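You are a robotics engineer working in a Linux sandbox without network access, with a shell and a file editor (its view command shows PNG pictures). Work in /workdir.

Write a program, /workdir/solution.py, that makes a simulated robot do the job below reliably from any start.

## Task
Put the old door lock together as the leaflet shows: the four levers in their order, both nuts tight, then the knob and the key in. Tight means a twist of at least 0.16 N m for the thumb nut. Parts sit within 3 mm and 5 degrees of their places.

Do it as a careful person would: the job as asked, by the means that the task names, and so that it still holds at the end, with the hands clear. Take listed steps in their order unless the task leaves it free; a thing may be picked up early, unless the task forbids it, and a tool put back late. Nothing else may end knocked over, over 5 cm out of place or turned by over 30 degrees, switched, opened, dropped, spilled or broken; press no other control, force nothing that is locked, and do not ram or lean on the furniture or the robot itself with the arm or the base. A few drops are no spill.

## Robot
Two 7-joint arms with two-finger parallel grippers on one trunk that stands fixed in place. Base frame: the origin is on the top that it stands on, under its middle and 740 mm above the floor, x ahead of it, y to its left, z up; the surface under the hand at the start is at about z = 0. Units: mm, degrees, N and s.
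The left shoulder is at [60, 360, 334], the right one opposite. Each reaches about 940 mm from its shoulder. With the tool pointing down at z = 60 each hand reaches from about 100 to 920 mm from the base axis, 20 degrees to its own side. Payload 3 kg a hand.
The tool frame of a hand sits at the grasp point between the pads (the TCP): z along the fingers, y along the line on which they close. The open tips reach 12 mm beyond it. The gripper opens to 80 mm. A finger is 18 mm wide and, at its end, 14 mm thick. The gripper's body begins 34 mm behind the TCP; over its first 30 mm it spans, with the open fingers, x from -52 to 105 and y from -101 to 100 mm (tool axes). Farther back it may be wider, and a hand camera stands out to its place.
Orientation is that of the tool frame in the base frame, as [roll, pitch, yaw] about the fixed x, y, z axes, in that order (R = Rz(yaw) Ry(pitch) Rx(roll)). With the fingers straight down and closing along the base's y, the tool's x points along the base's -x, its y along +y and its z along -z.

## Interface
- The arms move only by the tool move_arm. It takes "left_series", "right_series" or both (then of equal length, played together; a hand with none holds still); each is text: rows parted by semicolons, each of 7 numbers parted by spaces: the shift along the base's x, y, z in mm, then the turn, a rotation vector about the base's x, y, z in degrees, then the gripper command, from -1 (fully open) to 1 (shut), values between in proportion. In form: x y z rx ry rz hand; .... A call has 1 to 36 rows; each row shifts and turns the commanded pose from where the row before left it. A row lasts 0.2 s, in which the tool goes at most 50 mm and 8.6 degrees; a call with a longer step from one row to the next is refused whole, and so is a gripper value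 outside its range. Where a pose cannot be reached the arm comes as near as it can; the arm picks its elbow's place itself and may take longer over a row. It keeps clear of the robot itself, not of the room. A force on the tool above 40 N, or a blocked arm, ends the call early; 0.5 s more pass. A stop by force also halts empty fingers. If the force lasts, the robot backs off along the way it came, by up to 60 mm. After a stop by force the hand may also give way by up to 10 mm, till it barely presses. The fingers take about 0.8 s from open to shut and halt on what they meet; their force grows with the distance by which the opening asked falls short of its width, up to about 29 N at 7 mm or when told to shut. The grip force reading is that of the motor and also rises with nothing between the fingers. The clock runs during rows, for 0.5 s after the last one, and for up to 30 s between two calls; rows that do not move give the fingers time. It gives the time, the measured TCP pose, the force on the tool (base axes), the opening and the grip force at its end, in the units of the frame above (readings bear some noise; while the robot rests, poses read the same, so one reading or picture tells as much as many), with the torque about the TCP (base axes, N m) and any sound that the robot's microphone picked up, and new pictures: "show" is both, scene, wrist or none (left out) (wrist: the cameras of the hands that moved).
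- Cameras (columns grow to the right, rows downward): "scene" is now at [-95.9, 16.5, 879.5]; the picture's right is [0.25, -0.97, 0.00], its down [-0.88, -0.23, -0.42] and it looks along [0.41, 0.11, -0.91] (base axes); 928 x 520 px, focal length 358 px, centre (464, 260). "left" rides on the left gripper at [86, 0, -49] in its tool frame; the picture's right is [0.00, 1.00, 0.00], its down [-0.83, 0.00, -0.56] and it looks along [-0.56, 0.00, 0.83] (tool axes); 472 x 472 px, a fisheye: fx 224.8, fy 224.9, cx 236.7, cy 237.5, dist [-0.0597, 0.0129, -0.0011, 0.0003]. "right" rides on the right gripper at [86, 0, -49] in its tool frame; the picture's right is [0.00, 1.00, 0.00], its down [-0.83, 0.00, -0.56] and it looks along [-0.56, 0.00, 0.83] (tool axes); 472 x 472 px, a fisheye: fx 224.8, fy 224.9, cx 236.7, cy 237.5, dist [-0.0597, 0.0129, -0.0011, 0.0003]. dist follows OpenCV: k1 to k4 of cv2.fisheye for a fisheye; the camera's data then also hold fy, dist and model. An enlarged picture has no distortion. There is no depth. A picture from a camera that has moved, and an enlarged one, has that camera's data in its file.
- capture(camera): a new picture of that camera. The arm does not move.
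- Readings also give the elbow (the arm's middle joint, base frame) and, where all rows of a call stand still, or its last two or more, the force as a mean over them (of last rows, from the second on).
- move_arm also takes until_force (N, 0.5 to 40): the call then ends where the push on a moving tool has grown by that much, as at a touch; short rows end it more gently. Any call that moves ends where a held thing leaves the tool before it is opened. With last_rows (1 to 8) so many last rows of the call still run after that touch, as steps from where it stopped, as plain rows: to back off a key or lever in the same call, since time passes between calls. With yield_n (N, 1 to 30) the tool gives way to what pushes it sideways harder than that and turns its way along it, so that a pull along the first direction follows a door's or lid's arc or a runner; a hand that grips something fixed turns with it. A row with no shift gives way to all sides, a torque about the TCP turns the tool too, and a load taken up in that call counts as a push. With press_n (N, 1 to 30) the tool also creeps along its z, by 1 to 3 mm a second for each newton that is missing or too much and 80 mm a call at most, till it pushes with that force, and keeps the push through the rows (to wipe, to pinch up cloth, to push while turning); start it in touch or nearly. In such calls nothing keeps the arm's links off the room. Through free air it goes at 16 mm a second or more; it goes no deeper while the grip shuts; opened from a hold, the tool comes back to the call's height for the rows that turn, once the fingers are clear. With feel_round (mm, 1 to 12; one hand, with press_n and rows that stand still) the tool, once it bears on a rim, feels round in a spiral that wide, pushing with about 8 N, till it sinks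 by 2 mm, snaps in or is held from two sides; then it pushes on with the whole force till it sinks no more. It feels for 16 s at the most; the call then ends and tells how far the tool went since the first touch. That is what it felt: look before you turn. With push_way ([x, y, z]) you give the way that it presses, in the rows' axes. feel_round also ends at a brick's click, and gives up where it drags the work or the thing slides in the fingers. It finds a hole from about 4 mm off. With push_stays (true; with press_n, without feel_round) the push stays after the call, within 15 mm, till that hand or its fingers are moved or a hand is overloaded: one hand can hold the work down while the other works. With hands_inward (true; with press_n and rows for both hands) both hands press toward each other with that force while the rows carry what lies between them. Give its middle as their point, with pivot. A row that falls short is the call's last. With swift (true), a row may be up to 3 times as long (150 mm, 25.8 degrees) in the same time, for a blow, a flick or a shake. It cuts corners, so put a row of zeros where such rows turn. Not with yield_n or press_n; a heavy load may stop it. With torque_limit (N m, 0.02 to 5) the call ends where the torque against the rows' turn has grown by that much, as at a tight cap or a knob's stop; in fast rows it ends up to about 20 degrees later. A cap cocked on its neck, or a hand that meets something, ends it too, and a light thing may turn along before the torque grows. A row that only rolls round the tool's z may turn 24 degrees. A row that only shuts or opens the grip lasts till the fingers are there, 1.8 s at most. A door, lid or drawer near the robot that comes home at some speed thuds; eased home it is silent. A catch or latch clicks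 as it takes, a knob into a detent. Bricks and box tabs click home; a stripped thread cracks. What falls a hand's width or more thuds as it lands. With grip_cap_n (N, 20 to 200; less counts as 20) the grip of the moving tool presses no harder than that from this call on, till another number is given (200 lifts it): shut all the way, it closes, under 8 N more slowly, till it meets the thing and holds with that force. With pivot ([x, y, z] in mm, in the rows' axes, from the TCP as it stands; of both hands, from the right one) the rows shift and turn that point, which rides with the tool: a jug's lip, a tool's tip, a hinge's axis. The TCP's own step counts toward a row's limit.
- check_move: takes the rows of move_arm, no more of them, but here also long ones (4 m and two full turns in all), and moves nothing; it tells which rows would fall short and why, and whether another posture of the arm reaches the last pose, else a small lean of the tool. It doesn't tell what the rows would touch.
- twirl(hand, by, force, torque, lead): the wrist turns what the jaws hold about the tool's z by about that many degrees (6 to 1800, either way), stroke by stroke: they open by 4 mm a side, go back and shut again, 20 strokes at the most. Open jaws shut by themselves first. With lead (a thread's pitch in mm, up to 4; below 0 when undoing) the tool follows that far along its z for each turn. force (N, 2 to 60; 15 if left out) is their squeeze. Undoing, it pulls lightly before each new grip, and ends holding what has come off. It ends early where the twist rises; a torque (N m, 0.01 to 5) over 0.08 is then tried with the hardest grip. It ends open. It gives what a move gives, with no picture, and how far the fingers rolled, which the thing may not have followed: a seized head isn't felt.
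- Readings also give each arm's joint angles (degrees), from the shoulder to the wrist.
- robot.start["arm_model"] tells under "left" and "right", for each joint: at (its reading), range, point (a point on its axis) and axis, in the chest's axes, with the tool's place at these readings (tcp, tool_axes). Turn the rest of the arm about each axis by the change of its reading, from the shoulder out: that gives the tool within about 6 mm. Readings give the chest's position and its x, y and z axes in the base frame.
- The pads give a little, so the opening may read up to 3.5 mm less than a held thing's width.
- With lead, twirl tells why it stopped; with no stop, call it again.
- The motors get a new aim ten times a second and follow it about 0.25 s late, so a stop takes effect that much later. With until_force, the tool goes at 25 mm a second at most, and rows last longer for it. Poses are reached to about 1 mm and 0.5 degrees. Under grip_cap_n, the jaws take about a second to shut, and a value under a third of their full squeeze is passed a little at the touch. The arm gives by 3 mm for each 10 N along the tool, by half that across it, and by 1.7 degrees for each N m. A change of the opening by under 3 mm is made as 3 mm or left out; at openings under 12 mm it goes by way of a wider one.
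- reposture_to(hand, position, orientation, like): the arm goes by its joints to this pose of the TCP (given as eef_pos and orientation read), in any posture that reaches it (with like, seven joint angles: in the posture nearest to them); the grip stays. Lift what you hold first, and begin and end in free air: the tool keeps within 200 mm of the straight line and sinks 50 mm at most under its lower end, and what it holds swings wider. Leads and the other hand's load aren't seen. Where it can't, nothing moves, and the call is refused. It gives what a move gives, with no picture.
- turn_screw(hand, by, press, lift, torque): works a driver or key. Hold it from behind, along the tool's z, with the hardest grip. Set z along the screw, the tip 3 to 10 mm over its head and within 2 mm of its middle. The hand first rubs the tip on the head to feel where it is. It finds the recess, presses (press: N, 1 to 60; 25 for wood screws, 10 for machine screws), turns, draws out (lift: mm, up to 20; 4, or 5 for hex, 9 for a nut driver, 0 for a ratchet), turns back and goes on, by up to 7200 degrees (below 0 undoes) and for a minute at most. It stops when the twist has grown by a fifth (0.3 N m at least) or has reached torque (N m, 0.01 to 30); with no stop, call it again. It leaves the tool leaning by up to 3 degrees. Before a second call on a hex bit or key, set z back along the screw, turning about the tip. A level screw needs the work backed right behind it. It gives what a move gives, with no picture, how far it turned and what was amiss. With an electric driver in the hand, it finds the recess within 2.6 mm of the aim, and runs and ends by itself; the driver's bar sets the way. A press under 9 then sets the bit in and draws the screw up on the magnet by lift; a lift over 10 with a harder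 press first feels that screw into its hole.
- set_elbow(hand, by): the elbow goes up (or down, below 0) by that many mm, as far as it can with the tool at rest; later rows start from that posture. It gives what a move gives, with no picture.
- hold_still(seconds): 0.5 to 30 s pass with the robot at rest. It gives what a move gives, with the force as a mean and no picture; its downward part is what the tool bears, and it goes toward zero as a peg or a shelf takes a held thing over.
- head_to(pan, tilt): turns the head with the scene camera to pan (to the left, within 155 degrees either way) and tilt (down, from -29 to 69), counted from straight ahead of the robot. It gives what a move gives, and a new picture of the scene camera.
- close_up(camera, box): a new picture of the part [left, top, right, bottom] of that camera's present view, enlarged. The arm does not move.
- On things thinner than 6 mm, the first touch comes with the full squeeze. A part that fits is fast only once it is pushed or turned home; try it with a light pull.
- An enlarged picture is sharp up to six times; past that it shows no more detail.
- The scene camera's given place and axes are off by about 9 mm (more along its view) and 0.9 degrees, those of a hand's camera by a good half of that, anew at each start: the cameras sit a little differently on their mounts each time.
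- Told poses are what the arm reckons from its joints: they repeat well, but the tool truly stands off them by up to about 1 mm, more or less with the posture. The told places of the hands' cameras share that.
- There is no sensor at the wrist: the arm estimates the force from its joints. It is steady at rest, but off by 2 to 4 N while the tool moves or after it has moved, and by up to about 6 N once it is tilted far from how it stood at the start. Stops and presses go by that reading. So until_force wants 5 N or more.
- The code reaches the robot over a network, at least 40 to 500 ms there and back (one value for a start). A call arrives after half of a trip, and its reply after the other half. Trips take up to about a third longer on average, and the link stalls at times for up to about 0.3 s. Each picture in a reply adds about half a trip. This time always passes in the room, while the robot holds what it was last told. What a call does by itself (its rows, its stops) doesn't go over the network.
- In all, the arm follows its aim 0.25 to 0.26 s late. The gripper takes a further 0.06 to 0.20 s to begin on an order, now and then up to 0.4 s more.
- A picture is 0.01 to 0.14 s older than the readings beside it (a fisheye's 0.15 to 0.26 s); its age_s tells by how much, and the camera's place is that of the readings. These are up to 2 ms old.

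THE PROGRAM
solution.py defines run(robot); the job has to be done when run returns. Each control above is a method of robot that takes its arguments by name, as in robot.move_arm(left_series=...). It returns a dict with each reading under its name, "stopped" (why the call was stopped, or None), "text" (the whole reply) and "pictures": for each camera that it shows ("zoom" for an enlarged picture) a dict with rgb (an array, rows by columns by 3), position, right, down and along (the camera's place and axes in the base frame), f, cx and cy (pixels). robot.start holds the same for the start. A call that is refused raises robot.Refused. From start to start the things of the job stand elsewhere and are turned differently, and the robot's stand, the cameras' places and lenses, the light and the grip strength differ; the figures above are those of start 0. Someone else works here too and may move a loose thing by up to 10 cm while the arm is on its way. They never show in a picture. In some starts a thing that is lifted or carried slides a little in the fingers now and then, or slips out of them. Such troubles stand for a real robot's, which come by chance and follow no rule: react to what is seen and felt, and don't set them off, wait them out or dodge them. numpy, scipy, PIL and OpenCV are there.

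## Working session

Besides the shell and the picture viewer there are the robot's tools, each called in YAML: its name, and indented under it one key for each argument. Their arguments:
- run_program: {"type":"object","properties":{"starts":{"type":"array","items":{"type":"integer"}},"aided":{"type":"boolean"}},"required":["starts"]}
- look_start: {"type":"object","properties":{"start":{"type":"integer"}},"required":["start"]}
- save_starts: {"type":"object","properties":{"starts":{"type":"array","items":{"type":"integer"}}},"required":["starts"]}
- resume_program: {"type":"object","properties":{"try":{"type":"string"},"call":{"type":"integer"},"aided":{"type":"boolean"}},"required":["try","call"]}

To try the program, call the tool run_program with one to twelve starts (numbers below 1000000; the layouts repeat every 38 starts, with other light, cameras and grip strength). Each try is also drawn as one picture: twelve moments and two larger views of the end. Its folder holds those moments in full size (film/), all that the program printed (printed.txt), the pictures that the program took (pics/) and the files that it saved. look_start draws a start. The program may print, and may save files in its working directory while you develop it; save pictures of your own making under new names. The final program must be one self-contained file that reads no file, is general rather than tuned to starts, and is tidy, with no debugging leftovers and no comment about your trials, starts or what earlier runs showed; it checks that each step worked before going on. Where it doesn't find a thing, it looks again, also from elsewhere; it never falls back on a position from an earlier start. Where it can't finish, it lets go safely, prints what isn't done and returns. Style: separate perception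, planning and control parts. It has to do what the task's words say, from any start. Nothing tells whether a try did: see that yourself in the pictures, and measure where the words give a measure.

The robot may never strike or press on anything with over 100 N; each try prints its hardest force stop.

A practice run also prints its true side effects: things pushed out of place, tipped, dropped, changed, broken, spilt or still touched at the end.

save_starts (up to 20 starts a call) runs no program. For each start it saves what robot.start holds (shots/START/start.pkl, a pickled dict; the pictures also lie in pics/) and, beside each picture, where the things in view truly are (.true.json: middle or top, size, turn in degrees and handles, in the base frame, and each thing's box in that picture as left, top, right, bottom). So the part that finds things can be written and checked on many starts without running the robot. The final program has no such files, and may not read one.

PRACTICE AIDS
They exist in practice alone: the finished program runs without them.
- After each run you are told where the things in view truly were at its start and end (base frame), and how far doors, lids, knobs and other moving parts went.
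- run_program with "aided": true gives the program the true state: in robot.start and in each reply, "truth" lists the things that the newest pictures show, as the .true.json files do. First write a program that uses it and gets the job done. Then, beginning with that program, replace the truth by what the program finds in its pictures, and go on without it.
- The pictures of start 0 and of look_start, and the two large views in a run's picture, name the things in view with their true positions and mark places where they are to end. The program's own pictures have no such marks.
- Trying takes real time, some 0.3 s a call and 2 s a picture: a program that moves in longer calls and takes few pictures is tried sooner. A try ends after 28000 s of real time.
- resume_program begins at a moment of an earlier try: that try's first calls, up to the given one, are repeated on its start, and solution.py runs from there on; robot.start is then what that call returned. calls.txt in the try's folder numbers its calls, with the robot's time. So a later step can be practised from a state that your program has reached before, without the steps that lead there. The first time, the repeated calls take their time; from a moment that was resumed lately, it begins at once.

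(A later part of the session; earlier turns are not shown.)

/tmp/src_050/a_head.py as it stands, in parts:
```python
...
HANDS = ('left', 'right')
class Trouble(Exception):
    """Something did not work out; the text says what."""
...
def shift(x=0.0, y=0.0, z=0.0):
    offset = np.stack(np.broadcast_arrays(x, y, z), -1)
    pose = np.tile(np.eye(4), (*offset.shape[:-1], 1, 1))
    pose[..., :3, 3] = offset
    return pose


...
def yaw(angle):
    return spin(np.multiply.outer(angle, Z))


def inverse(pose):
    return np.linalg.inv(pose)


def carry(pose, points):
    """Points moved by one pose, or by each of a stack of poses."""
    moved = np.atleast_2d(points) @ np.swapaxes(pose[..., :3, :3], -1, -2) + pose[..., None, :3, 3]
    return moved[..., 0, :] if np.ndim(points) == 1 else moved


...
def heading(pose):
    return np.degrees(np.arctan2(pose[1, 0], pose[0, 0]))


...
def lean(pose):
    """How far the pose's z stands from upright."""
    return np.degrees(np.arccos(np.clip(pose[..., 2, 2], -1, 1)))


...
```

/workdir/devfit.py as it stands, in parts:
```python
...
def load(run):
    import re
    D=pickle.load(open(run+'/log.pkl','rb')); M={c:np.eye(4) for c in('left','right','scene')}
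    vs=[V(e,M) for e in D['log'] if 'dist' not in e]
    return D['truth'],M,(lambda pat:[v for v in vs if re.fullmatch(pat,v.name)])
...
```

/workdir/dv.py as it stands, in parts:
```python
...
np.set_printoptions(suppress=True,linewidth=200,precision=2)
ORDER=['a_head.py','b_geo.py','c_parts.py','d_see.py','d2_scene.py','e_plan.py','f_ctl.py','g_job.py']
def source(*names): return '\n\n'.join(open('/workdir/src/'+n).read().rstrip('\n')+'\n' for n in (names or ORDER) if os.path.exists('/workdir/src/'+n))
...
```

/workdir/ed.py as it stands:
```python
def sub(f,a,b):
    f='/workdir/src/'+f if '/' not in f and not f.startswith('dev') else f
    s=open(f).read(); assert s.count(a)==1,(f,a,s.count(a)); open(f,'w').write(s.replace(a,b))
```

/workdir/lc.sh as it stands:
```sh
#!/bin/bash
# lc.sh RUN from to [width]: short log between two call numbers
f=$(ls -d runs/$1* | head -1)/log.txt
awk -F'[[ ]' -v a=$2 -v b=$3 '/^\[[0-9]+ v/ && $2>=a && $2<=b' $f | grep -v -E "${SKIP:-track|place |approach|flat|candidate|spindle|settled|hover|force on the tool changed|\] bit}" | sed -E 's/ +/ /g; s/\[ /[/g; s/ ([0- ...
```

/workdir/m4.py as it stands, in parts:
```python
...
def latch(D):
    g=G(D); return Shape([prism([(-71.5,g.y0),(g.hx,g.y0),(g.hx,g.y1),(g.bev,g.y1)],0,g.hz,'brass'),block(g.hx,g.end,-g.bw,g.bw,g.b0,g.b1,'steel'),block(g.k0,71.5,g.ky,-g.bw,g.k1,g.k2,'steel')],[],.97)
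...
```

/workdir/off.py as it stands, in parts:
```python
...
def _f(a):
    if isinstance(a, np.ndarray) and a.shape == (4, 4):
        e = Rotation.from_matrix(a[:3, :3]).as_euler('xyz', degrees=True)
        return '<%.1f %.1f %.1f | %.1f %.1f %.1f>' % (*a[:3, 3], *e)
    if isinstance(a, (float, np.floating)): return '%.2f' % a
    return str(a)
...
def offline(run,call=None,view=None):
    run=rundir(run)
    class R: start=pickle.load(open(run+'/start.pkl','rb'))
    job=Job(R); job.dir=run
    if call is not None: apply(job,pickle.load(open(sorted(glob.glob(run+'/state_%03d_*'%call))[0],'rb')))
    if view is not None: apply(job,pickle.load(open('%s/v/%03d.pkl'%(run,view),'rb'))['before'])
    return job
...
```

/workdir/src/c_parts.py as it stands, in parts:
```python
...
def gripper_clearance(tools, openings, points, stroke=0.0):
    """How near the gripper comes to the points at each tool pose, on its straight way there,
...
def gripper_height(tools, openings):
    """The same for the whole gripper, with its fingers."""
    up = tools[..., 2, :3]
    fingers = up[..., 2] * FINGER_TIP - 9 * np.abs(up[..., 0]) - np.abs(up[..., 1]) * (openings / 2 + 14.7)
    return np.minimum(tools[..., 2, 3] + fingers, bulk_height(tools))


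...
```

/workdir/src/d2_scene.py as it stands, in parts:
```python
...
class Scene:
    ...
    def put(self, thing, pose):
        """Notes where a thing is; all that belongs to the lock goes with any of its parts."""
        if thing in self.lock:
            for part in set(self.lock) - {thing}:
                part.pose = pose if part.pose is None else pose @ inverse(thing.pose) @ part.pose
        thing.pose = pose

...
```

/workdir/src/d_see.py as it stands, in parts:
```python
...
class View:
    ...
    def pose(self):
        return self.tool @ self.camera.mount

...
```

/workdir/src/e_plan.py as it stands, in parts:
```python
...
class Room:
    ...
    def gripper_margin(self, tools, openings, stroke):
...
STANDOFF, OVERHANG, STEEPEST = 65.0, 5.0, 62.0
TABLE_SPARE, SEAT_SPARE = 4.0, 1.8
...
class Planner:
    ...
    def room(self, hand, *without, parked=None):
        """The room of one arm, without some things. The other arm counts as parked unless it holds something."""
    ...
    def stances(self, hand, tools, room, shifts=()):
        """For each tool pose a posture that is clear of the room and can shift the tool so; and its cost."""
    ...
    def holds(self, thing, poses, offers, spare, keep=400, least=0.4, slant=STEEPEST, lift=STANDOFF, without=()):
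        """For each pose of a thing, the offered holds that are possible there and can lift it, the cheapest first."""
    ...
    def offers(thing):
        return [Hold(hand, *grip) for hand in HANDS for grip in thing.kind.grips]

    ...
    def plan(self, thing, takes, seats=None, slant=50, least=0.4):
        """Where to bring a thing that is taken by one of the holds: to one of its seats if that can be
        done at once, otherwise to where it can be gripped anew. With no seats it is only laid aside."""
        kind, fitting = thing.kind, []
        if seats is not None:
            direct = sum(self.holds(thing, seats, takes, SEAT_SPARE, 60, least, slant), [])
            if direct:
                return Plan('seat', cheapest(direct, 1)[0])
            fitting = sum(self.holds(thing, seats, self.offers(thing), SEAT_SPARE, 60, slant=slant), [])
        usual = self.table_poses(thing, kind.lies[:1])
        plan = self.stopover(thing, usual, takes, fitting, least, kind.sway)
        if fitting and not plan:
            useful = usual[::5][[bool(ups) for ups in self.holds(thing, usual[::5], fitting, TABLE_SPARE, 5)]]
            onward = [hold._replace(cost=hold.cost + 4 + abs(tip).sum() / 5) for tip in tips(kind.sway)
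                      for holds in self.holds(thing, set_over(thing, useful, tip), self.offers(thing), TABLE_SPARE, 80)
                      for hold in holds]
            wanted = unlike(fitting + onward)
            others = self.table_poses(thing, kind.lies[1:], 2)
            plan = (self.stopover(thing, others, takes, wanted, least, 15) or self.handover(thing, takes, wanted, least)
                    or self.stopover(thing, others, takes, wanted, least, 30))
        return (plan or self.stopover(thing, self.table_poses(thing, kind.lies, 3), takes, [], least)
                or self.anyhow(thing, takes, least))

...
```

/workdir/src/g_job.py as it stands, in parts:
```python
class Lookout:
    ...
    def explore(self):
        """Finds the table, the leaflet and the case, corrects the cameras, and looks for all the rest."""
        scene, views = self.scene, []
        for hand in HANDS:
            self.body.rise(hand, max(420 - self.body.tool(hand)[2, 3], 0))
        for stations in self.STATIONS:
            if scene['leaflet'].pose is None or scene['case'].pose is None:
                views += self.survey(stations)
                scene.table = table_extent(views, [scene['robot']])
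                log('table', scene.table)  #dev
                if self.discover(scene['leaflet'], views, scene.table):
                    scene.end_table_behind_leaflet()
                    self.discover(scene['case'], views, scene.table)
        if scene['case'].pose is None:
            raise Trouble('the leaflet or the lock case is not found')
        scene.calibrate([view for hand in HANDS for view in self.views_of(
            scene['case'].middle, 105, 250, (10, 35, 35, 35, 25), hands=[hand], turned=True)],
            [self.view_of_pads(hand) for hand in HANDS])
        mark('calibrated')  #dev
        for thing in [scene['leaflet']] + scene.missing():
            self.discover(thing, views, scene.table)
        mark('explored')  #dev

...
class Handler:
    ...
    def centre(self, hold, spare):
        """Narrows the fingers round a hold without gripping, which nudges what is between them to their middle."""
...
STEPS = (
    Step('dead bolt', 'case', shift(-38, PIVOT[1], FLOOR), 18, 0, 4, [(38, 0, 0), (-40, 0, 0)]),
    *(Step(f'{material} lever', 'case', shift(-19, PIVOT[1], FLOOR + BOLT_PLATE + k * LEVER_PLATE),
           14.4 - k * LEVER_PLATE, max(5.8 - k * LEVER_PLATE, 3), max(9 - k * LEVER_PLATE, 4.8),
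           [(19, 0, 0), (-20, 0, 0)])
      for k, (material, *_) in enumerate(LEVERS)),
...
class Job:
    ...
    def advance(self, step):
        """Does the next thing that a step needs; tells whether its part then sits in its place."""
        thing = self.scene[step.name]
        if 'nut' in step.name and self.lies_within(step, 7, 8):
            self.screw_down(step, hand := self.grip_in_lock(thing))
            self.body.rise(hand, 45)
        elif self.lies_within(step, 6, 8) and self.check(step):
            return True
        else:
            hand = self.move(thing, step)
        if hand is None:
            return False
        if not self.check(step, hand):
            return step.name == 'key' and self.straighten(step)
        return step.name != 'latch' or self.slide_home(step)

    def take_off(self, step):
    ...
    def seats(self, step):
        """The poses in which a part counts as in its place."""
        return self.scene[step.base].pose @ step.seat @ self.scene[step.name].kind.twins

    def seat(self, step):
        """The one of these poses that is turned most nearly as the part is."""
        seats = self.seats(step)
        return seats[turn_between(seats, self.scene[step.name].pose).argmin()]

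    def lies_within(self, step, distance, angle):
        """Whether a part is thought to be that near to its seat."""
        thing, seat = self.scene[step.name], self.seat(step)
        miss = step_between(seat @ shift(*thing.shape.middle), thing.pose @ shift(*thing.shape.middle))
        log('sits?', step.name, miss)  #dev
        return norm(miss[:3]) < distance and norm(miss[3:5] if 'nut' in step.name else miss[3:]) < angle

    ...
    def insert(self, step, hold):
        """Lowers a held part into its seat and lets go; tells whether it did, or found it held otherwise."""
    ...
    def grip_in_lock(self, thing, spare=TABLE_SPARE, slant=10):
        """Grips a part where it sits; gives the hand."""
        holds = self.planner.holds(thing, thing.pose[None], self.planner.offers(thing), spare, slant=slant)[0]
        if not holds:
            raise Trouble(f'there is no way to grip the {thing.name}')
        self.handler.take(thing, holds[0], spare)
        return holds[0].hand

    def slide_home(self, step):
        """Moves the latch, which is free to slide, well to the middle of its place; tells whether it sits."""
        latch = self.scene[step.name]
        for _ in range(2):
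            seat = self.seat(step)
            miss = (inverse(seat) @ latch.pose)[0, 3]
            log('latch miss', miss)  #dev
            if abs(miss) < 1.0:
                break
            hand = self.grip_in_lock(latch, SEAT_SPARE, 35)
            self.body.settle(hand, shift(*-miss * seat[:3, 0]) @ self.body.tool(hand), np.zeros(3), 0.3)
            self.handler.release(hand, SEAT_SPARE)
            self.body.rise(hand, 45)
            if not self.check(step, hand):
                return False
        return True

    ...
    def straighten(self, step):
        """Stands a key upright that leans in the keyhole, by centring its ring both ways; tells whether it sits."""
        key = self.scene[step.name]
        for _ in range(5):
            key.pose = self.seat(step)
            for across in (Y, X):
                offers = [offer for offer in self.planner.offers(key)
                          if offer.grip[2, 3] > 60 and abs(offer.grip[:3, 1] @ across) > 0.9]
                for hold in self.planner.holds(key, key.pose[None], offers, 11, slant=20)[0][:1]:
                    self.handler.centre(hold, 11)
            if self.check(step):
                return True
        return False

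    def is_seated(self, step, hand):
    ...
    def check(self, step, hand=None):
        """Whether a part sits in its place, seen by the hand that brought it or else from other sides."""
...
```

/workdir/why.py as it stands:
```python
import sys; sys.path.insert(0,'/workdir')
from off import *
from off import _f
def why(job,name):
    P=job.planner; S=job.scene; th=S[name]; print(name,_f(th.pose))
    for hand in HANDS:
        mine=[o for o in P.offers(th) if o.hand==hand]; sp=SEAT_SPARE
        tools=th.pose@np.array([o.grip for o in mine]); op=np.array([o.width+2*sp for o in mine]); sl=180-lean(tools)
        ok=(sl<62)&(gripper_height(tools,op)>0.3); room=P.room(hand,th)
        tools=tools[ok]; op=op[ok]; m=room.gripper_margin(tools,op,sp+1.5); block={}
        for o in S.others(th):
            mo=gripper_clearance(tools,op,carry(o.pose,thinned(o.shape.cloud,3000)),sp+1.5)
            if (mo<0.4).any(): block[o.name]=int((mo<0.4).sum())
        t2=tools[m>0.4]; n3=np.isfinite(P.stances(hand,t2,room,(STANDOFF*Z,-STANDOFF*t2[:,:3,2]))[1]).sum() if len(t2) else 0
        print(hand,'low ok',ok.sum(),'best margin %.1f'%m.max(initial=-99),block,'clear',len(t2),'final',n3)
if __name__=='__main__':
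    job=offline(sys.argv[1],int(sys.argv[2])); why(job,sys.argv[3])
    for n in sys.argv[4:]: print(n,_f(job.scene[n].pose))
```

```bash
cd /workdir; SKIP='track|flat|candid|approach|place |sits|refine|settled|hover|force on the tool changed' ./lc.sh 052_start33 245 1012 150 | grep -v -E 'black lever|follower' | head -120
```

```text
[246 v90] press [-0.41 -0.04 2.37 -0.15 -0.36 -0.1 ] [0.3, -0.3, 1.3]
[250 v92] in the way latch
[250 v92] plan latch table left <-49 0 13.8 | 180 0 0> 3.50 3.50
[267 v94] gap 11.80 15.70
[268 v94] SLIP the latch slipped out of the fingers stopped in row 5 (left hand): the held thing left the tool
[268 v94] TROUBLE the latch slipped out of the fingers 
[283 v98] gap 57.30 58
[285 v99] then hand <-0 4.7 8.6 | 180 -48.4 -89.7> <340.6 -1.1 300.1 | 97.2 -34.2 -155.1>
[298 v104] gap 19.00 20
[303 v105] then seat <3.2 0 -8.5 | 0.1 -0.4 0.1> <327.8 -81.3 32.5 | -179.9 -0.1 -90>
[309 v109] aim [-0.18 -0.01 -16.35 -0.06 -0.22 0.07] grip <3.2 0 -8.5 | 0.1 -0.4 0>
[316 v109] press [-0.12 -0.09 2.35 0.06 0.12 -0.07] [-2.2, -0.4, -0.1]
[330 v113] gap 16.90 18.10
[332 v114] then seat <3 -0.1 22.7 | 180 -14.7 179.7> <349.5 -140.5 16.6 | -0 0 89.9>
[340 v118] aim [-0.19 -0.75 -13.33 0.01 -0.21 0.01] grip <3 -0.4 23.2 | -180 -14 174.2>
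[346 v118] press [-0.21 1.15 0.13 -0.16 -0.26 -0.49] [-1, 0.2, -0.8]
[350 v120] ===== latch (508 MB)
[361 v124] plan latch table left <-12 0 13.3 | 180 0 180> 1.71 1.71
[369 v126] gap 7.70 7.50
[371 v127] then table <-12.2 -0.2 13.3 | 179.7 0.3 -179.9> <553.5 182 5 | 0 0 -60>
[378 v129] set down <553.3 182.1 0.7 | 0 0 -59.8>
[384 v131] plan latch table left <-12 0 13.3 | 180 0 180> 0.13 0.13
[389 v133] TROUBLE the latch is no longer where it was 
[394 v135] plan latch table left <6 0 13.3 | 180 0 180> 2.30 2.30
[406 v137] gap 7.70 7.50
[408 v138] then table <7.2 -0 12.6 | -179.5 -0.1 -179.9> <554 300 5 | 0 0 -90>
[414 v140] set down <554.5 299.7 0.9 | 0.3 -0 -90.4>
[420 v142] plan latch table left <-12 0 13.3 | 180 0 180> 0.21 0.21
[430 v144] gap 7.70 7.50
[432 v145] then table <-11.6 0 13 | -180 -0 -179.9> <554 180 5 | 0 0 -90>
[438 v147] set down <554.3 179.6 0.5 | 0 0.1 -89.7>
[471 v169] plan latch table left <-12 0 13.3 | 180 0 180> 0.13 0.13
[481 v171] gap 7.70 7.50
[483 v172] then table <-11.8 -0 13 | 180 0.2 -179.6> <548 176.5 5 | 0 0 150>
[489 v174] set down <548.5 176.2 0.6 | -0.1 -0 149.9>
[495 v176] plan latch table left <-12 0 13.3 | 180 0 180> 0.13 0.13
[505 v178] gap 7.70 7.50
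[507 v179] then table <-11.4 -0.1 12.8 | 179.8 -0.4 -179.8> <550 176 5 | 0 0 180>
[512 v181] set down <550.5 175.7 0.6 | 0 0 -179.7>
[518 v183] plan latch table left <-12 0 13.3 | 180 0 0> 0.13 0.13
[527 v185] gap 7.70 7.50
[529 v186] then table <-12.9 0.1 12.1 | -180 1 0> <548 176.5 5 | 0 0 150>
[534 v188] set down <548.1 176.2 0.1 | -0.2 0.2 149.9>
[540 v190] plan latch table left <-12 0 13.3 | 180 0 180> 0.13 0.13
[557 v192] gap 7.70 7.50
[559 v193] then table <-12.3 -0.1 13.4 | 179.7 0.1 -179.9> <554 180 5 | 0 0 -90>
[565 v195] set down <554.8 179.8 0.8 | -0.1 -0.2 -89.5>
[571 v197] plan latch table left <-12 0 13.3 | 180 0 180> 0.13 0.13
[579 v199] gap 7.70 7.50
[581 v200] then table <-11.9 -0 12.9 | 179.9 0 -179.7> <546.5 182 5 | 0 0 60>
[588 v202] set down <546.7 181.8 0.6 | -0 0 59.8>
[621 v224] plan latch table left <-12 0 13.3 | 180 0 180> 0.13 0.13
[630 v226] gap 7.70 7.50
[632 v227] then table <-12 -0.1 12.3 | 180 -0 -179.9> <552 176.5 5 | 0 0 -150>
[639 v229] set down <552.5 175.8 0.6 | -0.1 -0 -150>
[645 v231] plan latch table left <-12 0 13.3 | 180 0 0> 0.13 0.13
[653 v233] gap 7.70 7.50
[655 v234] then table <-12.8 -0 11.3 | 180 0.7 0> <548 176.5 5 | 0 0 150>
[660 v236] set down <547.9 176 1.9 | -0.3 -0.3 150.1>
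[666 v238] plan latch table left <-12 0 13.3 | 180 0 180> 0.13 0.13
[678 v240] gap 7.70 7.50
[680 v241] then table <-11.8 -0.1 12.7 | 179.5 0 -179.8> <546 300 5 | 0 0 90>
[689 v243] set down <546.4 299.6 0.8 | 0.1 0.1 90>
[695 v245] plan latch table left <-12 0 13.3 | 180 0 180> 0.27 0.27
[704 v247] gap 7.70 7.50
[706 v248] then table <-11.7 -0.1 13 | 179.9 0.1 -180> <554 180 5 | 0 0 -90>
[713 v250] set down <554.2 179.6 0.7 | 0.3 0.3 -89.9>
[719 v252] plan latch table left <-12 0 13.3 | 180 0 180> 0.13 0.13
[730 v254] gap 7.70 7.50
[732 v255] then table <-12.4 0 13 | 179.9 -0 -179.8> <553.5 298 5 | 0 0 -120>
[733 v255] SLIP the latch slipped out of the fingers stopped (left hand): the held thing left the tool
[733 v255] TROUBLE the latch slipped out of the fingers 
[764 v277] plan latch table left <-12 0 13.3 | 180 0 0> 0.13 0.13
[773 v279] gap 7.70 7.50
[775 v280] then table <-13.2 -0 11.3 | -179.8 0.6 0> <550 184 5 | 0 0 0>
[782 v282] set down <550.3 183.9 1.4 | 0.2 -0.1 -0.2>
[788 v284] plan latch table left <-12 0 13.3 | 180 0 180> 0.13 0.13
[796 v286] gap 7.70 7.50
[798 v287] then table <-11.1 -0.2 12.2 | 179.8 0.1 -180> <554 180 5 | 0 0 -90>
[804 v289] set down <554.2 179.4 0.8 | 0 -0 -90.1>
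[810 v291] plan latch table left <-12 0 13.3 | 180 0 180> 0.13 0.13
[820 v293] gap 7.70 7.50
[822 v294] then table <-11.8 -0 12.3 | 179.7 0.2 -179.8> <554 180 5 | 0 0 -90>
[827 v296] set down <554.4 181.2 0.8 | -0.1 -0 -90>
[833 v298] plan latch table left <-12 0 13.3 | 180 0 180> 0.13 0.13
[842 v300] gap 7.70 7.50
[844 v301] then table <-11.5 0 12.1 | 179.8 0.4 -179.7> <548 176.5 5 | 0 0 150>
[847 v302] then table <-11.5 0 12.1 | 179.8 0.4 -179.7> <570 336 5 | 0 0 180>
[853 v304] set down <570.5 335.3 0.5 | -0.3 0.1 -179.8>
[859 v306] plan latch table left <-12 0 13.3 | 180 0 180> 0.13 0.13
[867 v308] gap 7.70 7.50
[869 v309] then table <-11.5 -0.1 12.6 | 179.9 -0.3 180> <572 336.5 5 | 0 0 -150>
[874 v311] set down <573 336 0.4 | 0.4 0.3 -149.9>
[907 v333] plan latch table left <-12 0 13.3 | 180 0 0> 0.13 0.13
[916 v335] gap 7.70 7.50
[918 v336] then table <-12.3 -0.1 12.4 | -179.8 0.5 0.2> <572 336.5 5 | 0 0 -150>
[923 v338] set down <572.4 336.1 1.5 | 0.1 -0.2 -150.1>
[929 v340] plan latch table left <-12 0 13.3 | 180 0 0> 0.13 0.13
[937 v342] gap 7.70 7.50
[939 v343] then table <-12.8 -0 11.9 | -180 1.1 0.1> <570 344 5 | 0 0 0>
[946 v345] set down <570.9 344.9 1.3 | -0 -0.1 -0.3>
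[952 v347] plan latch table left <-12 0 13.3 | 180 0 0> 0.20 0.20
[960 v349] gap 7.70 7.50
[962 v350] then table <-12.8 0 12.3 | 180 -0.2 -0.2> <570 336 5 | 0 0 180>
[969 v352] set down <570.5 336 1 | -0.1 -0.1 179.8>
[975 v354] plan latch table left <-12 0 13.3 | 180 0 180> 0.13 0.13
[983 v356] gap 7.70 7.50
[985 v357] then table <-11.7 -0.1 13.1 | 179.9 -0.4 -180> <570 336 5 | 0 0 180>
[990 v359] set down <570.7 336.2 0.4 | -0.1 0.1 -179.9>
[996 v361] plan latch table left <-12 0 13.3 | 180 0 180> 0.13 0.13
[1005 v363] gap 7.40 7.50
[1007 v364] then table <-11.9 -0 14.2 | -179.4 -0.2 -180> <494 120 5 | 0 0 -90>
[1009 v364] SLIP the latch slipped out of the fingers stopped (left hand): the held thing left the tool
[1009 v364] TROUBLE the latch slipped out of the fingers 
[1012 v364] ===== end (510 MB)
```

```bash
cd /workdir; export OPENBLAS_NUM_THREADS=1; ls shots | wc -l; cat > /tmp/w.py <<'E'
import sys,time; sys.path.insert(0,'/workdir')
from why import *
from off import _f
job=offline('052_start33',350)
S=job.scene;P=job.planner
print(S.table)
for n in ('leaflet','case','key block','board'): print(n,_f(S[n].pose))
step=[s for s in STEPS if s.name=='latch'][0]; th=S['latch']; seats=job.seats(step)
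for hand in HANDS:
    mine=[o for o in P.offers(th) if o.hand==hand]; sp=SEAT_SPARE
    tools=seats[0]@np.array([o.grip for o in mine]); op=np.array([o.width+2*sp for o in mine]); sl=180-lean(tools)
    ok=(sl<50)&(gripper_height(tools,op)>0.3); room=P.room(hand,th)
    idx=np.flatnonzero(ok); tools=tools[ok]; op=op[ok]; m=room.gripper_margin(tools,op,sp+1.5)
    ml=gripper_clearance(tools,op,carry(S['leaflet'].pose,S['leaflet'].shape.cloud),sp+1.5)
    r2=P.room(hand,th,S['leaflet']); m2=r2.gripper_margin(tools,op,sp+1.5)
    c=P.stances(hand,tools,room,(STANDOFF*Z,-STANDOFF*tools[:,:3,2]))[1]
    c2=P.stances(hand,tools,r2,(STANDOFF*Z,-STANDOFF*tools[:,:3,2]))[1]
    for k in np.flatnonzero(m2>0.4): print(hand,_f(mine[idx[k]].grip),'m %.1f leaf %.1f cost %.1f / %.1f'%(m[k],ml[k],c[k],c2[k]))
E
python3 /tmp/w.py; sed -n 255,268p src/e_plan.py
```

```text
38
(np.int64(-60), np.float64(770.0), np.int64(-740), np.int64(550))
leaflet <550.6 -194.0 0.0 | 0.0 0.0 -90.0>
case <349.8 -100.0 12.4 | 0.3 0.0 -90.0>
key block <304.7 -369.2 0.5 | -0.0 -0.0 -86.1>
board <333.3 207.0 0.0 | 0.0 0.0 -90.0>
left <6.0 0.0 13.3 | 180.0 0.0 180.0> m -2.8 leaf -2.8 cost 0.0 / 0.0
left <6.0 0.0 14.8 | 180.0 0.0 180.0> m -1.3 leaf -1.3 cost 0.0 / 0.0
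left <5.4 0.0 15.4 | 180.0 -15.0 180.0> m -3.7 leaf -3.7 cost 0.1 / 0.1
left <6.6 0.0 15.4 | 180.0 15.0 180.0> m -1.7 leaf -1.7 cost 1.7 / 1.7
left <6.0 0.0 13.3 | 180.0 0.0 0.0> m -2.8 leaf -2.8 cost 1.8 / 1.8
left <6.0 0.0 14.8 | 180.0 0.0 0.0> m -1.3 leaf -1.3 cost 1.8 / 1.8
left <6.6 0.0 15.4 | 180.0 -15.0 0.0> m -1.7 leaf -1.7 cost 2.3 / 2.3
left <5.4 -0.0 15.4 | 180.0 15.0 0.0> m -3.7 leaf -3.7 cost 1.6 / 1.6
left <18.0 0.0 13.3 | 180.0 0.0 180.0> m -2.8 leaf -2.8 cost 0.0 / 0.0
left <18.0 0.0 14.8 | 180.0 0.0 180.0> m -1.3 leaf -1.3 cost 0.0 / 0.0
left <17.4 0.0 15.4 | 180.0 -15.0 180.0> m -2.8 leaf -2.8 cost 0.1 / 0.1
left <18.0 0.0 13.3 | 180.0 0.0 0.0> m -2.8 leaf -2.8 cost 1.7 / 1.7
left <18.0 0.0 14.8 | 180.0 0.0 0.0> m -1.3 leaf -1.3 cost 1.8 / 1.8
left <17.4 -0.0 15.4 | 180.0 15.0 0.0> m -2.8 leaf -2.8 cost 1.6 / 1.6
right <6.0 0.0 13.3 | 180.0 0.0 180.0> m -2.8 leaf -2.8 cost 2.5 / 2.5
right <6.0 0.0 14.8 | 180.0 0.0 180.0> m -1.3 leaf -1.3 cost 2.5 / 2.5
right <5.4 0.0 15.4 | 180.0 -15.0 180.0> m -3.7 leaf -3.7 cost 2.4 / 2.4
right <6.6 0.0 15.4 | 180.0 15.0 180.0> m -1.7 leaf -1.7 cost 2.0 / 2.0
right <6.0 0.0 13.3 | 180.0 0.0 0.0> m -2.8 leaf -2.8 cost 0.9 / 0.9
right <6.0 0.0 14.8 | 180.0 0.0 0.0> m -1.3 leaf -1.3 cost 0.9 / 0.9
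right <6.6 0.0 15.4 | 180.0 -15.0 0.0> m -1.7 leaf -1.7 cost 0.3 / 0.3
right <5.4 -0.0 15.4 | 180.0 15.0 0.0> m -3.7 leaf -3.7 cost 2.3 / 2.3
right <18.0 0.0 13.3 | 180.0 0.0 180.0> m -2.8 leaf -2.8 cost 2.1 / 2.1
right <18.0 0.0 14.8 | 180.0 0.0 180.0> m -1.3 leaf -1.3 cost 2.1 / 2.1
right <17.4 0.0 15.4 | 180.0 -15.0 180.0> m -2.8 leaf -2.8 cost 2.4 / 2.4
right <18.0 0.0 13.3 | 180.0 0.0 0.0> m -2.8 leaf -2.8 cost 1.0 / 1.0
right <18.0 0.0 14.8 | 180.0 0.0 0.0> m -1.3 leaf -1.3 cost 1.0 / 1.0
right <17.4 -0.0 15.4 | 180.0 15.0 0.0> m -2.8 leaf -2.8 cost 2.4 / 2.4
            for k in np.flatnonzero(np.isfinite(costs)):
                offer = mine[which[k]]
                results[where[k]].append(Hold(hand, offer.grip, offer.width, costs[k], poses[where[k]],
                                              postures[k], offer))
        return [cheapest(holds, keep) for holds in results]

    def _blindness(self, hand, tools, room):
        """A cost for tool poses from which something blocks the camera's sight of what is below the fingers."""
        eye = self.body.cameras[hand].mount[:3, 3]
        sight = carry(tools, eye + np.linspace(0.2, 0.7, 10)[:, None] * (45 * Z - eye))
        return 2.0 * ((room.tree.query(sight, distance_upper_bound=6)[0] < 6) & (sight[..., 2] > 52)).any(-1)

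    @staticmethod
    def offers(thing):
```

```bash
cd /workdir; export OPENBLAS_NUM_THREADS=1; ls shots/3 shots/3/pics; python3 -c "
import json,glob
d=json.load(open(sorted(glob.glob('shots/3/pics/*scene*.true.json')+glob.glob('shots/3/*scene*.true.json'))[0])); print(str(d)[:900])"; ls *.py
```

```text
shots/3:
pics
start.pkl

shots/3/pics:
000_left.json
000_left.png
000_left.true.json
000_right.json
000_right.png
000_right.true.json
000_scene.json
000_scene.png
000_scene.true.json
{'time_s': 0.0, 'things': [{'name': 'dead bolt', 'centre': [304.0, 68.0, 25.0], 'size': [100.0, 26.0, 16.0], 'yaw': -164.0, 'tilt': 8, 'foot_top_z': [14.0, 36.0], 'box': [329, 293, 364, 329]}, {'name': 'brass lock lever', 'centre': [319.0, 189.0, 16.0], 'size': [58.0, 20.0, 2.0], 'yaw': 9.0, 'tilt': 0, 'foot_top_z': [15.0, 18.0], 'box': [288, 321, 307, 343]}, {'name': 'steel lock lever', 'centre': [336.0, 91.0, 16.0], 'size': [58.0, 20.0, 2.0], 'yaw': 9.0, 'tilt': 0, 'foot_top_z': [15.0, 18.0], 'box': [324, 295, 340, 316]}, {'name': 'copper lock lever', 'centre': [311.0, 239.0, 16.0], 'size': [58.0, 20.0, 2.0], 'yaw': 9.0, 'tilt': 0, 'foot_top_z': [15.0, 18.0], 'box': [270, 334, 288, 357]}, {'name': 'black lock lever', 'centre': [328.0, 140.0, 16.0], 'size': [58.0, 20.0, 2.0], 'yaw': 9.0, 'tilt': 0, 'foot_top_z': [15.0, 18.0], 'box': [307, 308, 325, 329]}, {'name': 'latch bolt', 'centre'
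build.py
c1.py
c2.py
c3.py
c4.py
c5.py
c6.py
c7.py
c8.py
devfit.py
devtail.py
drop.py
dv.py
ed.py
exp.py
exp_measure.py
fin.py
hist.py
k1.py
kin.py
kn.py
kn2.py
m1.py
m2.py
m3.py
m4.py
m5.py
mont.py
off.py
resume.py
show.py
solution.py
sv.py
t1.py
t2.py
t3.py
t4.py
t5.py
t6.py
tab.py
tr.py
why.py
x_key.py
x_nut.py
xlib.py
```

```bash
cd /workdir; export OPENBLAS_NUM_THREADS=1; cat > lay.py <<'E'
# seat feasibility on all layouts with true leaflet/case poses
import sys,time,json; sys.path.insert(0,'/workdir')
from off import *
from off import _f
for st in map(int,sys.argv[1:]) if sys.argv[1:] else range(38):
    class R: start=pickle.load(open('shots/%d/start.pkl'%st,'rb'))
    job=Job(R); S=job.scene; P=job.planner
    T={}
    for f in glob.glob('shots/%d/pics/*.true.json'%st):
        for t in json.load(open(f))['things']: T[t['name']]=t
    l,c=T['leaflet'],T['lock case']
    S['leaflet'].pose=shift(*l['centre'][:2])@yaw(l['yaw']); S.put(S['case'],shift(*c['centre'][:2],12)@yaw(c['yaw'])); S.table=(-60,780,-700,700)
    loc=carry(inverse(S['leaflet'].pose),S['case'].middle)
    out=[]
    for step in STEPS:
        th=S[step.name]; seats=shift(z=step.drop)@job.seats(step); slant = 4 if 'nut' in th.name else 20 if th.name == 'knob' else 50
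        fit_=sum(P.holds(th,seats[:2],P.offers(th),SEAT_SPARE,60,slant=slant),[])
        out.append('%s %d'%(step.name[:3],len(fit_))); th.pose=job.seats(step)[0]; S.lock.append(th)
    print(st,c['centre'][:2],'loc %.0f %.0f yaw %.0f'%(loc[0],loc[1],l['yaw']),' '.join(out),flush=True)
E
timeout 560 python3 lay.py
```

```text
0 [350.0, 100.0] loc 26 -234 yaw -93 dea 21 bra 120 ste 80 cop 36 bla 36 fol 120 lat 24 cov 60 fir 61 sec 61 kno 120 key 60
1 [350.0, 200.0] loc -103 -297 yaw -94 dea 14 bra 106 ste 54 cop 24 bla 24 fol 120 lat 21 cov 60 fir 32 sec 61 kno 120 key 60
2 [350.0, 50.0] loc 73 -256 yaw -99 dea 23 bra 120 ste 102 cop 46 bla 44 fol 120 lat 24 cov 60 fir 61 sec 64 kno 120 key 60
3 [350.0, -200.0] loc 7 -286 yaw -90 dea 19 bra 104 ste 56 cop 26 bla 28 fol 114 lat 21 cov 60 fir 61 sec 32 kno 120 key 60
4 [350.0, -150.0] loc 98 -260 yaw -94 dea 23 bra 120 ste 80 cop 36 bla 36 fol 120 lat 24 cov 60 fir 61 sec 32 kno 120 key 60
5 [300.0, 50.0] loc -149 -220 yaw -79 dea 20 bra 120 ste 80 cop 36 bla 36 fol 120 lat 24 cov 60 fir 61 sec 64 kno 120 key 60
6 [350.0, 50.0] loc 95 -227 yaw -92 dea 23 bra 120 ste 102 cop 44 bla 44 fol 120 lat 24 cov 60 fir 61 sec 64 kno 120 key 60
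7 [350.0, -100.0] loc 3 -263 yaw -92 dea 25 bra 120 ste 94 cop 40 bla 40 fol 120 lat 24 cov 60 fir 64 sec 34 kno 120 key 60
8 [350.0, -100.0] loc -35 -234 yaw -88 dea 25 bra 120 ste 92 cop 40 bla 40 fol 120 lat 24 cov 60 fir 64 sec 34 kno 120 key 60
9 [250.0, -100.0] loc 82 -293 yaw -90 dea 24 bra 120 ste 72 cop 34 bla 34 fol 116 lat 20 cov 55 fir 61 sec 32 kno 120 key 60
10 [350.0, -100.0] loc -120 -255 yaw -84 dea 25 bra 120 ste 94 cop 40 bla 38 fol 120 lat 24 cov 60 fir 64 sec 34 kno 120 key 60
11 [350.0, -200.0] loc -45 -280 yaw -89 dea 19 bra 104 ste 56 cop 26 bla 28 fol 114 lat 20 cov 60 fir 61 sec 32 kno 120 key 60
12 [300.0, 50.0] loc 21 -303 yaw -86 dea 19 bra 120 ste 80 cop 36 bla 36 fol 120 lat 24 cov 60 fir 61 sec 64 kno 120 key 60
13 [350.0, -100.0] loc -16 -291 yaw -89 dea 26 bra 120 ste 96 cop 40 bla 38 fol 120 lat 24 cov 60 fir 64 sec 34 kno 120 key 60
14 [350.0, 0.0] loc -9 -304 yaw -93 dea 25 bra 120 ste 104 cop 48 bla 48 fol 120 lat 24 cov 60 fir 62 sec 61 kno 120 key 60
15 [350.0, 0.0] loc -38 -287 yaw -94 dea 26 bra 120 ste 104 cop 48 bla 48 fol 120 lat 24 cov 60 fir 61 sec 61 kno 120 key 60
16 [350.0, -100.0] loc 14 -251 yaw -94 dea 25 bra 120 ste 94 cop 40 bla 40 fol 120 lat 24 cov 60 fir 64 sec 34 kno 120 key 60
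17 [350.0, -100.0] loc 92 -265 yaw -94 dea 25 bra 120 ste 94 cop 38 bla 38 fol 120 lat 24 cov 60 fir 64 sec 34 kno 120 key 60
18 [350.0, -100.0] loc -8 -271 yaw -91 dea 25 bra 120 ste 92 cop 40 bla 40 fol 120 lat 24 cov 60 fir 64 sec 34 kno 120 key 60
19 [350.0, 50.0] loc -24 -278 yaw -100 dea 23 bra 120 ste 102 cop 44 bla 44 fol 120 lat 24 cov 60 fir 61 sec 64 kno 120 key 60
20 [350.0, 50.0] loc -110 -253 yaw -81 dea 23 bra 120 ste 102 cop 46 bla 44 fol 120 lat 24 cov 60 fir 61 sec 64 kno 120 key 60
21 [350.0, -100.0] loc 53 -273 yaw -85 dea 25 bra 120 ste 94 cop 38 bla 38 fol 120 lat 24 cov 60 fir 64 sec 34 kno 120 key 60
22 [350.0, -100.0] loc 42 -261 yaw -93 dea 25 bra 120 ste 98 cop 38 bla 38 fol 120 lat 24 cov 60 fir 64 sec 34 kno 120 key 60
23 [350.0, -50.0] loc 49 -251 yaw -92 dea 25 bra 120 ste 104 cop 48 bla 48 fol 120 lat 24 cov 60 fir 64 sec 61 kno 120 key 60
24 [350.0, 0.0] loc -60 -279 yaw -84 dea 26 bra 120 ste 104 cop 48 bla 48 fol 120 lat 24 cov 60 fir 62 sec 61 kno 120 key 60
25 [350.0, -100.0] loc -52 -270 yaw -90 dea 26 bra 120 ste 92 cop 40 bla 40 fol 120 lat 24 cov 60 fir 64 sec 34 kno 120 key 60
26 [350.0, -50.0] loc 102 -249 yaw -92 dea 26 bra 120 ste 104 cop 48 bla 48 fol 120 lat 24 cov 60 fir 64 sec 61 kno 120 key 60
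27 [350.0, 0.0] loc 92 -276 yaw -96 dea 26 bra 120 ste 104 cop 48 bla 48 fol 120 lat 24 cov 60 fir 62 sec 61 kno 120 key 60
28 [300.0, -100.0] loc 61 -291 yaw -94 dea 21 bra 120 ste 76 cop 36 bla 36 fol 120 lat 21 cov 60 fir 61 sec 32 kno 120 key 60
29 [350.0, -50.0] loc 66 -275 yaw -92 dea 25 bra 120 ste 104 cop 48 bla 48 fol 120 lat 24 cov 60 fir 64 sec 61 kno 120 key 60
30 [350.0, 0.0] loc -87 -287 yaw -85 dea 26 bra 120 ste 104 cop 48 bla 48 fol 120 lat 24 cov 60 fir 62 sec 61 kno 120 key 60
31 [350.0, 200.0] loc 155 -246 yaw -96 dea 14 bra 106 ste 54 cop 24 bla 24 fol 120 lat 21 cov 60 fir 32 sec 61 kno 120 key 60
32 [350.0, -50.0] loc -21 -251 yaw -86 dea 25 bra 120 ste 104 cop 48 bla 48 fol 120 lat 24 cov 60 fir 64 sec 61 kno 120 key 60
33 [350.0, -100.0] loc -95 -200 yaw -90 dea 25 bra 120 ste 90 cop 40 bla 38 fol 120 lat 0 cov 60 fir 64 sec 34 kno 120 key 60
34 [350.0, -100.0] loc 70 -223 yaw -81 dea 26 bra 120 ste 92 cop 40 bla 38 fol 120 lat 24 cov 60 fir 64 sec 34 kno 120 key 60
35 [350.0, 0.0] loc -92 -257 yaw -91 dea 26 bra 120 ste 104 cop 48 bla 48 fol 120 lat 24 cov 60 fir 62 sec 61 kno 120 key 60
36 [350.0, 0.0] loc 1 -308 yaw -88 dea 26 bra 120 ste 104 cop 48 bla 48 fol 120 lat 24 cov 60 fir 62 sec 61 kno 120 key 60
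37 [350.0, 0.0] loc 63 -280 yaw -96 dea 25 bra 120 ste 104 cop 48 bla 48 fol 120 lat 24 cov 60 fir 62 sec 61 kno 120 key 60
```

```bash
cd /workdir; export OPENBLAS_NUM_THREADS=1; cat > /tmp/w.py <<'E'
import sys,json; sys.path.insert(0,'/workdir')
from off import *
for d in sorted(glob.glob('runs/04[5-9]*')+glob.glob('runs/05[02]*')):
    f=glob.glob(d+'/state_*_explored.pkl')
    if not f: continue
    st=int(d.split('start')[1])%38; p=pickle.load(open(f[0],'rb'))['poses']['leaflet']
    T={}
    for f in glob.glob('shots/%d/pics/*.true.json'%st):
        for t in json.load(open(f))['things']: T[t['name']]=t
    l=T['leaflet']; e=inverse(shift(*l['centre'][:2])@yaw(l['yaw']))@p
    print(d[5:],'%.1f %.1f %.1f'%(e[0,3],e[1,3],heading(e)),end=' | ')
E
python3 /tmp/w.py; grep -n "def leaflet_kind" -B3 -A6 src/c_parts.py
```

```text
049_start14 -1.6 -0.5 0.3 | 049_start16 -0.7 -1.0 -0.1 | 049_start17 0.3 0.4 0.6 | 049_start18 -1.8 1.6 0.1 | 049_start4 -2.0 -0.1 -0.1 | 049_start9 -1.4 -0.4 0.0 | 050_start19 -0.9 1.2 0.0 | 050_start20 -0.1 1.7 0.1 | 050_start22 0.6 1.0 -0.4 | 050_start23 -2.0 0.9 0.4 | 050_start24 0.0 0.0 -0.1 | 050_start25 -2.0 0.0 0.0 | 052_start26 0.4 0.6 0.4 | 052_start27 -1.9 2.4 0.3 | 052_start28 0.9 1.7 -0.1 | 052_start31 3.3 -0.7 0.3 | 052_start32 -2.5 -1.8 -0.6 | 052_start33 -1.0 0.6 0.0 | 310-LEAFLET_FACE = shift(y=-96) @ roll(np.degrees(np.arctan2(265, 96 + 38)))
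311-
312-
313:def leaflet_kind():
314-    """The tent that the leaflet forms, with a margin."""
315-    outline = (-104, 0), (102, 0), (32, 270), (44, 270)
316-    return Kind(Shape([Solid([(x, y, z) for x in (-218, 218) for y, z in outline], 'paper')], spacing=8))
317-
318-
319-def trunk_kind(shoulders):
```

```bash
cd /workdir; export OPENBLAS_NUM_THREADS=1; cat fin.py; for s in 26 27 28 31 32; do echo == $s; SKIP='track|flat|candid|approach|place |refine|hover|force on the tool changed|bit' ./lc.sh 052_start$s 500 1012 150 | awk '/===== key/{p=1} p' | grep -E 'aim|press|felt|sits|settled|TROU' | tail -7; done
```

```text
# fin.py RUNGLOB: last known truth of each part against its seat (case frame)
import sys,glob,pickle,numpy as np
SEAT={'dead bolt':(-38,-22,24),'brass lock':(-19,-22,20),'steel lock':(-19,-22,23),'copper lock':(-19,-22,25),'black lock':(-19,-22,28),'latch':(-16.1,24.1,22),'follower':(40,0,27),'cover':(0,0,43),'door knob':(40,0,53),'door key':(-28,5,54)}
for run in sorted(r for g in sys.argv[1:] for r in glob.glob('runs/'+g+'*')):
    last={}
    for f in sorted(glob.glob(run+'/v/*.pkl'))[-60:]:
        for t in pickle.load(open(f,'rb'))['truth'] or []: last[t['name']+('%d'%(t['centre'][0]>last.get('lock case',{'centre':[0]})['centre'][0]-10) if 'nut' in t['name'] else '')]=t
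    if 'lock case' not in last: continue
    c=last['lock case']; a=np.radians(c['yaw']); R=np.array([[np.cos(a),np.sin(a)],[-np.sin(a),np.cos(a)]]); out=[]
    for k,s in SEAT.items():
        t=[t for n,t in last.items() if k in n]
        if not t: out.append(k[:4]+'?'); continue
        t=t[0]; d=np.r_[R@(np.array(t['centre'][:2])-c['centre'][:2]),t['centre'][2]]-s
        y=(t['yaw']-c['yaw']+45)%90-45
        out.append('%s %.0f/%d/%d%s'%(k.split()[-1][:3] if 'door' in k else k[:3],np.linalg.norm(d),y,t['tilt'],'!' if np.linalg.norm(d)>2.4 or abs(y)>3 or t['tilt']>3 else ''))
    print(run[5:],' '.join(out),[t['centre'][2] for n,t in last.items() if 'nut' in n])
== 26
[577 v202] sits? key [36.29 -326.89 -11.73 -0.2 0.3 6.25]
[600 v210] aim [-0.28 -0.15 -29.73 0.04 -0.08 0.47] grip <0.3 -0.4 68.4 | -179.4 0.6 2.8>
[606 v210] settled [-0.98 -0.25 -23.53 0.04 -0.08 0.47]
[607 v210] press [-0.62 -0.05 1.43 -0.04 -0.02 0.03] [0, -0.2, -1.5]
[615 v213] sits? key [1.18 1.93 -0.15 -2.42 0.9 2.93]
== 27
[553 v182] sits? key [125.52 -344.12 -11.43 -0.45 0.18 -10.88]
[576 v190] aim [-0.05 0.08 -30.97 -0.49 0.13 0.13] grip <-1.2 0.1 69.5 | 179.9 -0.1 -0.6>
[577 v190] settled [0.15 0.88 -23.27 -0.49 0.13 0.23]
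[578 v190] press [-0.35 0.62 1.27 -0.01 -0.12 -0.13] [-0.4, -1.3, 1.2]
[586 v193] sits? key [0.81 0.56 0.21 -0.01 0.09 -0.65]
== 28
[567 v187] sits? key [59.59 -276.94 -11.15 -0.08 0.1 -12.24]
[591 v195] aim [-0.08 -0.1 -30.33 -0.37 0.02 0.04] grip <-1.5 -0.1 65.4 | -180 0.5 -179.8>
[593 v195] settled [0.22 0.4 -23.03 -0.37 0.02 0.04]
[594 v195] press [-0.12 -0.6 0.83 -0.13 0.08 -0.04] [0, 0.6, -1.1]
[603 v198] sits? key [0.59 -0.52 0.34 0.04 0.04 -0.34]
== 31
[537 v179] sits? key [-33.28 -293.64 -11.71 -0.37 0.47 -14.77]
[562 v187] aim [0.79 1.25 -29.96 -0.24 -0.1 -1.25] grip <-0.7 -0.1 66.1 | 179.9 0.3 -1.1>
[568 v187] settled [0.59 0.15 -23.16 0.27 -0.01 -0.35]
[569 v187] press [0.01 -0.05 0.56 0.03 -0.2 0.05] [-0.8, -1.3, -0.6]
[578 v190] sits? key [1.62 1.25 -0.05 -2.2 1.27 -1.14]
== 32
[580 v193] press [-0.22 0.12 0.4 -0.17 0.06 0.2 ] [-2.6, -2.5, 2.7]
[588 v196] sits? key [0.83 2.65 0.66 -4.53 -0.65 0.13]
[593 v199] sits? key [-1.08 2.49 0.46 -4.24 -0.44 0.99]
[613 v202] sits? key [1.06 2.87 0.06 -4.88 0.74 0.15]
[617 v205] sits? key [-1.26 1.61 -1.2 -4.05 0.41 2.07]
[638 v208] sits? key [1.68 1.29 1.19 -0.07 -0.48 -0.15]
[643 v211] sits? key [-0.61 -0.21 0.22 0.11 -0. 0.3 ]
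```

```bash
cd /workdir; SKIP='track|flat|candid|approach|place |hover|force on the tool changed' ./lc.sh 052_start32 335 400 150
```

```text
[339 v118] gap 7.40 7.50
[341 v119] then seat <-26.3 -0.1 13.1 | -179.8 0.1 -180> <377.2 -34.2 16.1 | 0.1 -0.2 -89.9>
[349 v123] aim [0.46 0.67 -26.71 -0.46 0.03 -0.23] grip <-25.4 -0.2 12 | 179.7 0.4 -179.8>
[352 v123] settled [-0.24 0.17 -20.61 -0.46 0.03 -0.23]
[353 v123] press [-0.36 0.23 1.11 0.16 0.07 0.23] [-1.7, -1.3, 2.7]
[357 v125] sits? latch [0.02 -1.37 1.36 -0.08 1.55 -0.18]
[357 v125] latch miss 1.39
[357 v125] TROUBLE there is no way to grip the latch 
[362 v127] refine latch 0.76 <376.7 -35.7 13.4 | -0.8 -1.4 -90.1> [0.76 0.21
[362 v127] sits? latch [-1.53 -1.69 -3.24 -1.49 0.79 0.13]
[366 v130] sits? latch [-0.42 -1.49 -1.82 1.13 0.94 -0.3 ]
[366 v130] ===== cover (499 MB)
[370 v133] sits? black lever [-0.37 0.43 -0.01 1.36 0.82 -0.1 ]
[374 v136] sits? follower [0.17 0.4 -0.58 -0.11 -0.5 0.48]
[374 v136] sits? cover [-168.34 -197.34 -34.24 -0.36 0.06 -84.95]
[374 v136] plan cover seat left <1 0 23.1 | 180 15 180> 7.84 10.71
[379 v136] REFUSED reposture_to was refused: it found no way there; nothing moved {'hand': 'left', 'position': [197.22251172017826, -244.2619270153331
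[386 v138] gap 55.80 56
[388 v139] then seat <1 0 23.1 | -180 15 -180> <349.8 -48.2 34.2 | -0.2 0.3 -90.1>
[396 v144] aim [-0.51 2.37 -24.85 -9.93 0.01 0.17] grip <-0.3 0 23.2 | 179.9 25.1 -180>
```

```bash
cd /workdir; export OPENBLAS_NUM_THREADS=1; cat > /tmp/e.py <<'E'
import sys,re; sys.path.insert(0,'/workdir')
from ed import sub
sub('c_parts.py','outline = (-104, 0), (102, 0), (32, 270), (44, 270)','outline = (-98, 0), (102, 0), (38, 270), (44, 270)')
sub('g_job.py','''        if not self.check(step, hand):
            return step.name == 'key' and self.straighten(step)
        return step.name != 'latch' or self.slide_home(step)
''','''        if step.name == 'key':
            return self.straighten(step)
        return self.check(step, hand) and (step.name != 'latch' or self.slide_home(step))
''')
sub('g_job.py','''        """Stands a key upright that leans in the keyhole, by centring its ring both ways; tells whether it sits."""
        key = self.scene[step.name]
        for _ in range(5):
            key.pose = self.seat(step)
''','''        """Stands the key upright if it leans in the keyhole, by centring its ring both ways; tells whether it sits."""
        key = self.scene[step.name]
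        for leeway in (1.7, 1.9, 2.1, 2.4, 2.4):
            if self.check(step) and self.lies_within(step, leeway, 4):
                return True
            key.pose = self.seat(step)
''')
sub('g_job.py','''                    self.handler.centre(hold, 11)
            if self.check(step):
                return True
        return False
''','''                    self.handler.centre(hold, 11)
        return self.check(step)
''')
sub('g_job.py','''                break
            hand = self.grip_in_lock(latch, SEAT_SPARE, 35)
''','''                break
            latch.pose = seat @ shift(miss)
            hand = self.grip_in_lock(latch, SEAT_SPARE, 35)
''')
sub('e_plan.py','''            fitting = sum(self.holds(thing, seats, self.offers(thing), SEAT_SPARE, 60, slant=slant), [])
''','''            fitting = sum(self.holds(thing, seats, self.offers(thing), SEAT_SPARE, 60, slant=slant), [])
            if not fitting and not self.body.loads:
                raise Trouble(f'there is no room for a hand at the place of the {thing.name}')
''')
E
python3 /tmp/e.py; python3 lay.py 33 5 34; cat > /tmp/w.py <<'E'
import sys,time; sys.path.insert(0,'/workdir')
from why import *
from off import _f
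job=offline('052_start32',view=125)
S=job.scene;P=job.planner
step=[s for s in STEPS if s.name=='latch'][0]; th=S['latch']
print(_f(th.pose),_f(job.seat(step)))
for m in (-2,-1.4,1.4,2):
    th.pose=job.seat(step)@shift(m)
    print(m,len(P.holds(th,th.pose[None],P.offers(th),SEAT_SPARE,slant=35)[0]))
E
python3 /tmp/w.py
```

```text
33 [350.0, -100.0] loc -95 -200 yaw -90 dea 25 bra 120 ste 90 cop 40 bla 38 fol 120 lat 20 cov 60 fir 64 sec 34 kno 120 key 60
5 [300.0, 50.0] loc -149 -220 yaw -79 dea 20 bra 120 ste 80 cop 36 bla 36 fol 120 lat 24 cov 60 fir 61 sec 64 kno 120 key 60
34 [350.0, -100.0] loc 70 -223 yaw -81 dea 26 bra 120 ste 92 cop 40 bla 38 fol 120 lat 24 cov 60 fir 64 sec 34 kno 120 key 60
<378.1 -35.3 18.0 | -1.5 -0.0 -90.4> <378.3 -33.9 16.7 | 0.0 0.1 -90.2>
-2 36
-1.4 24
1.4 36
2 20
```

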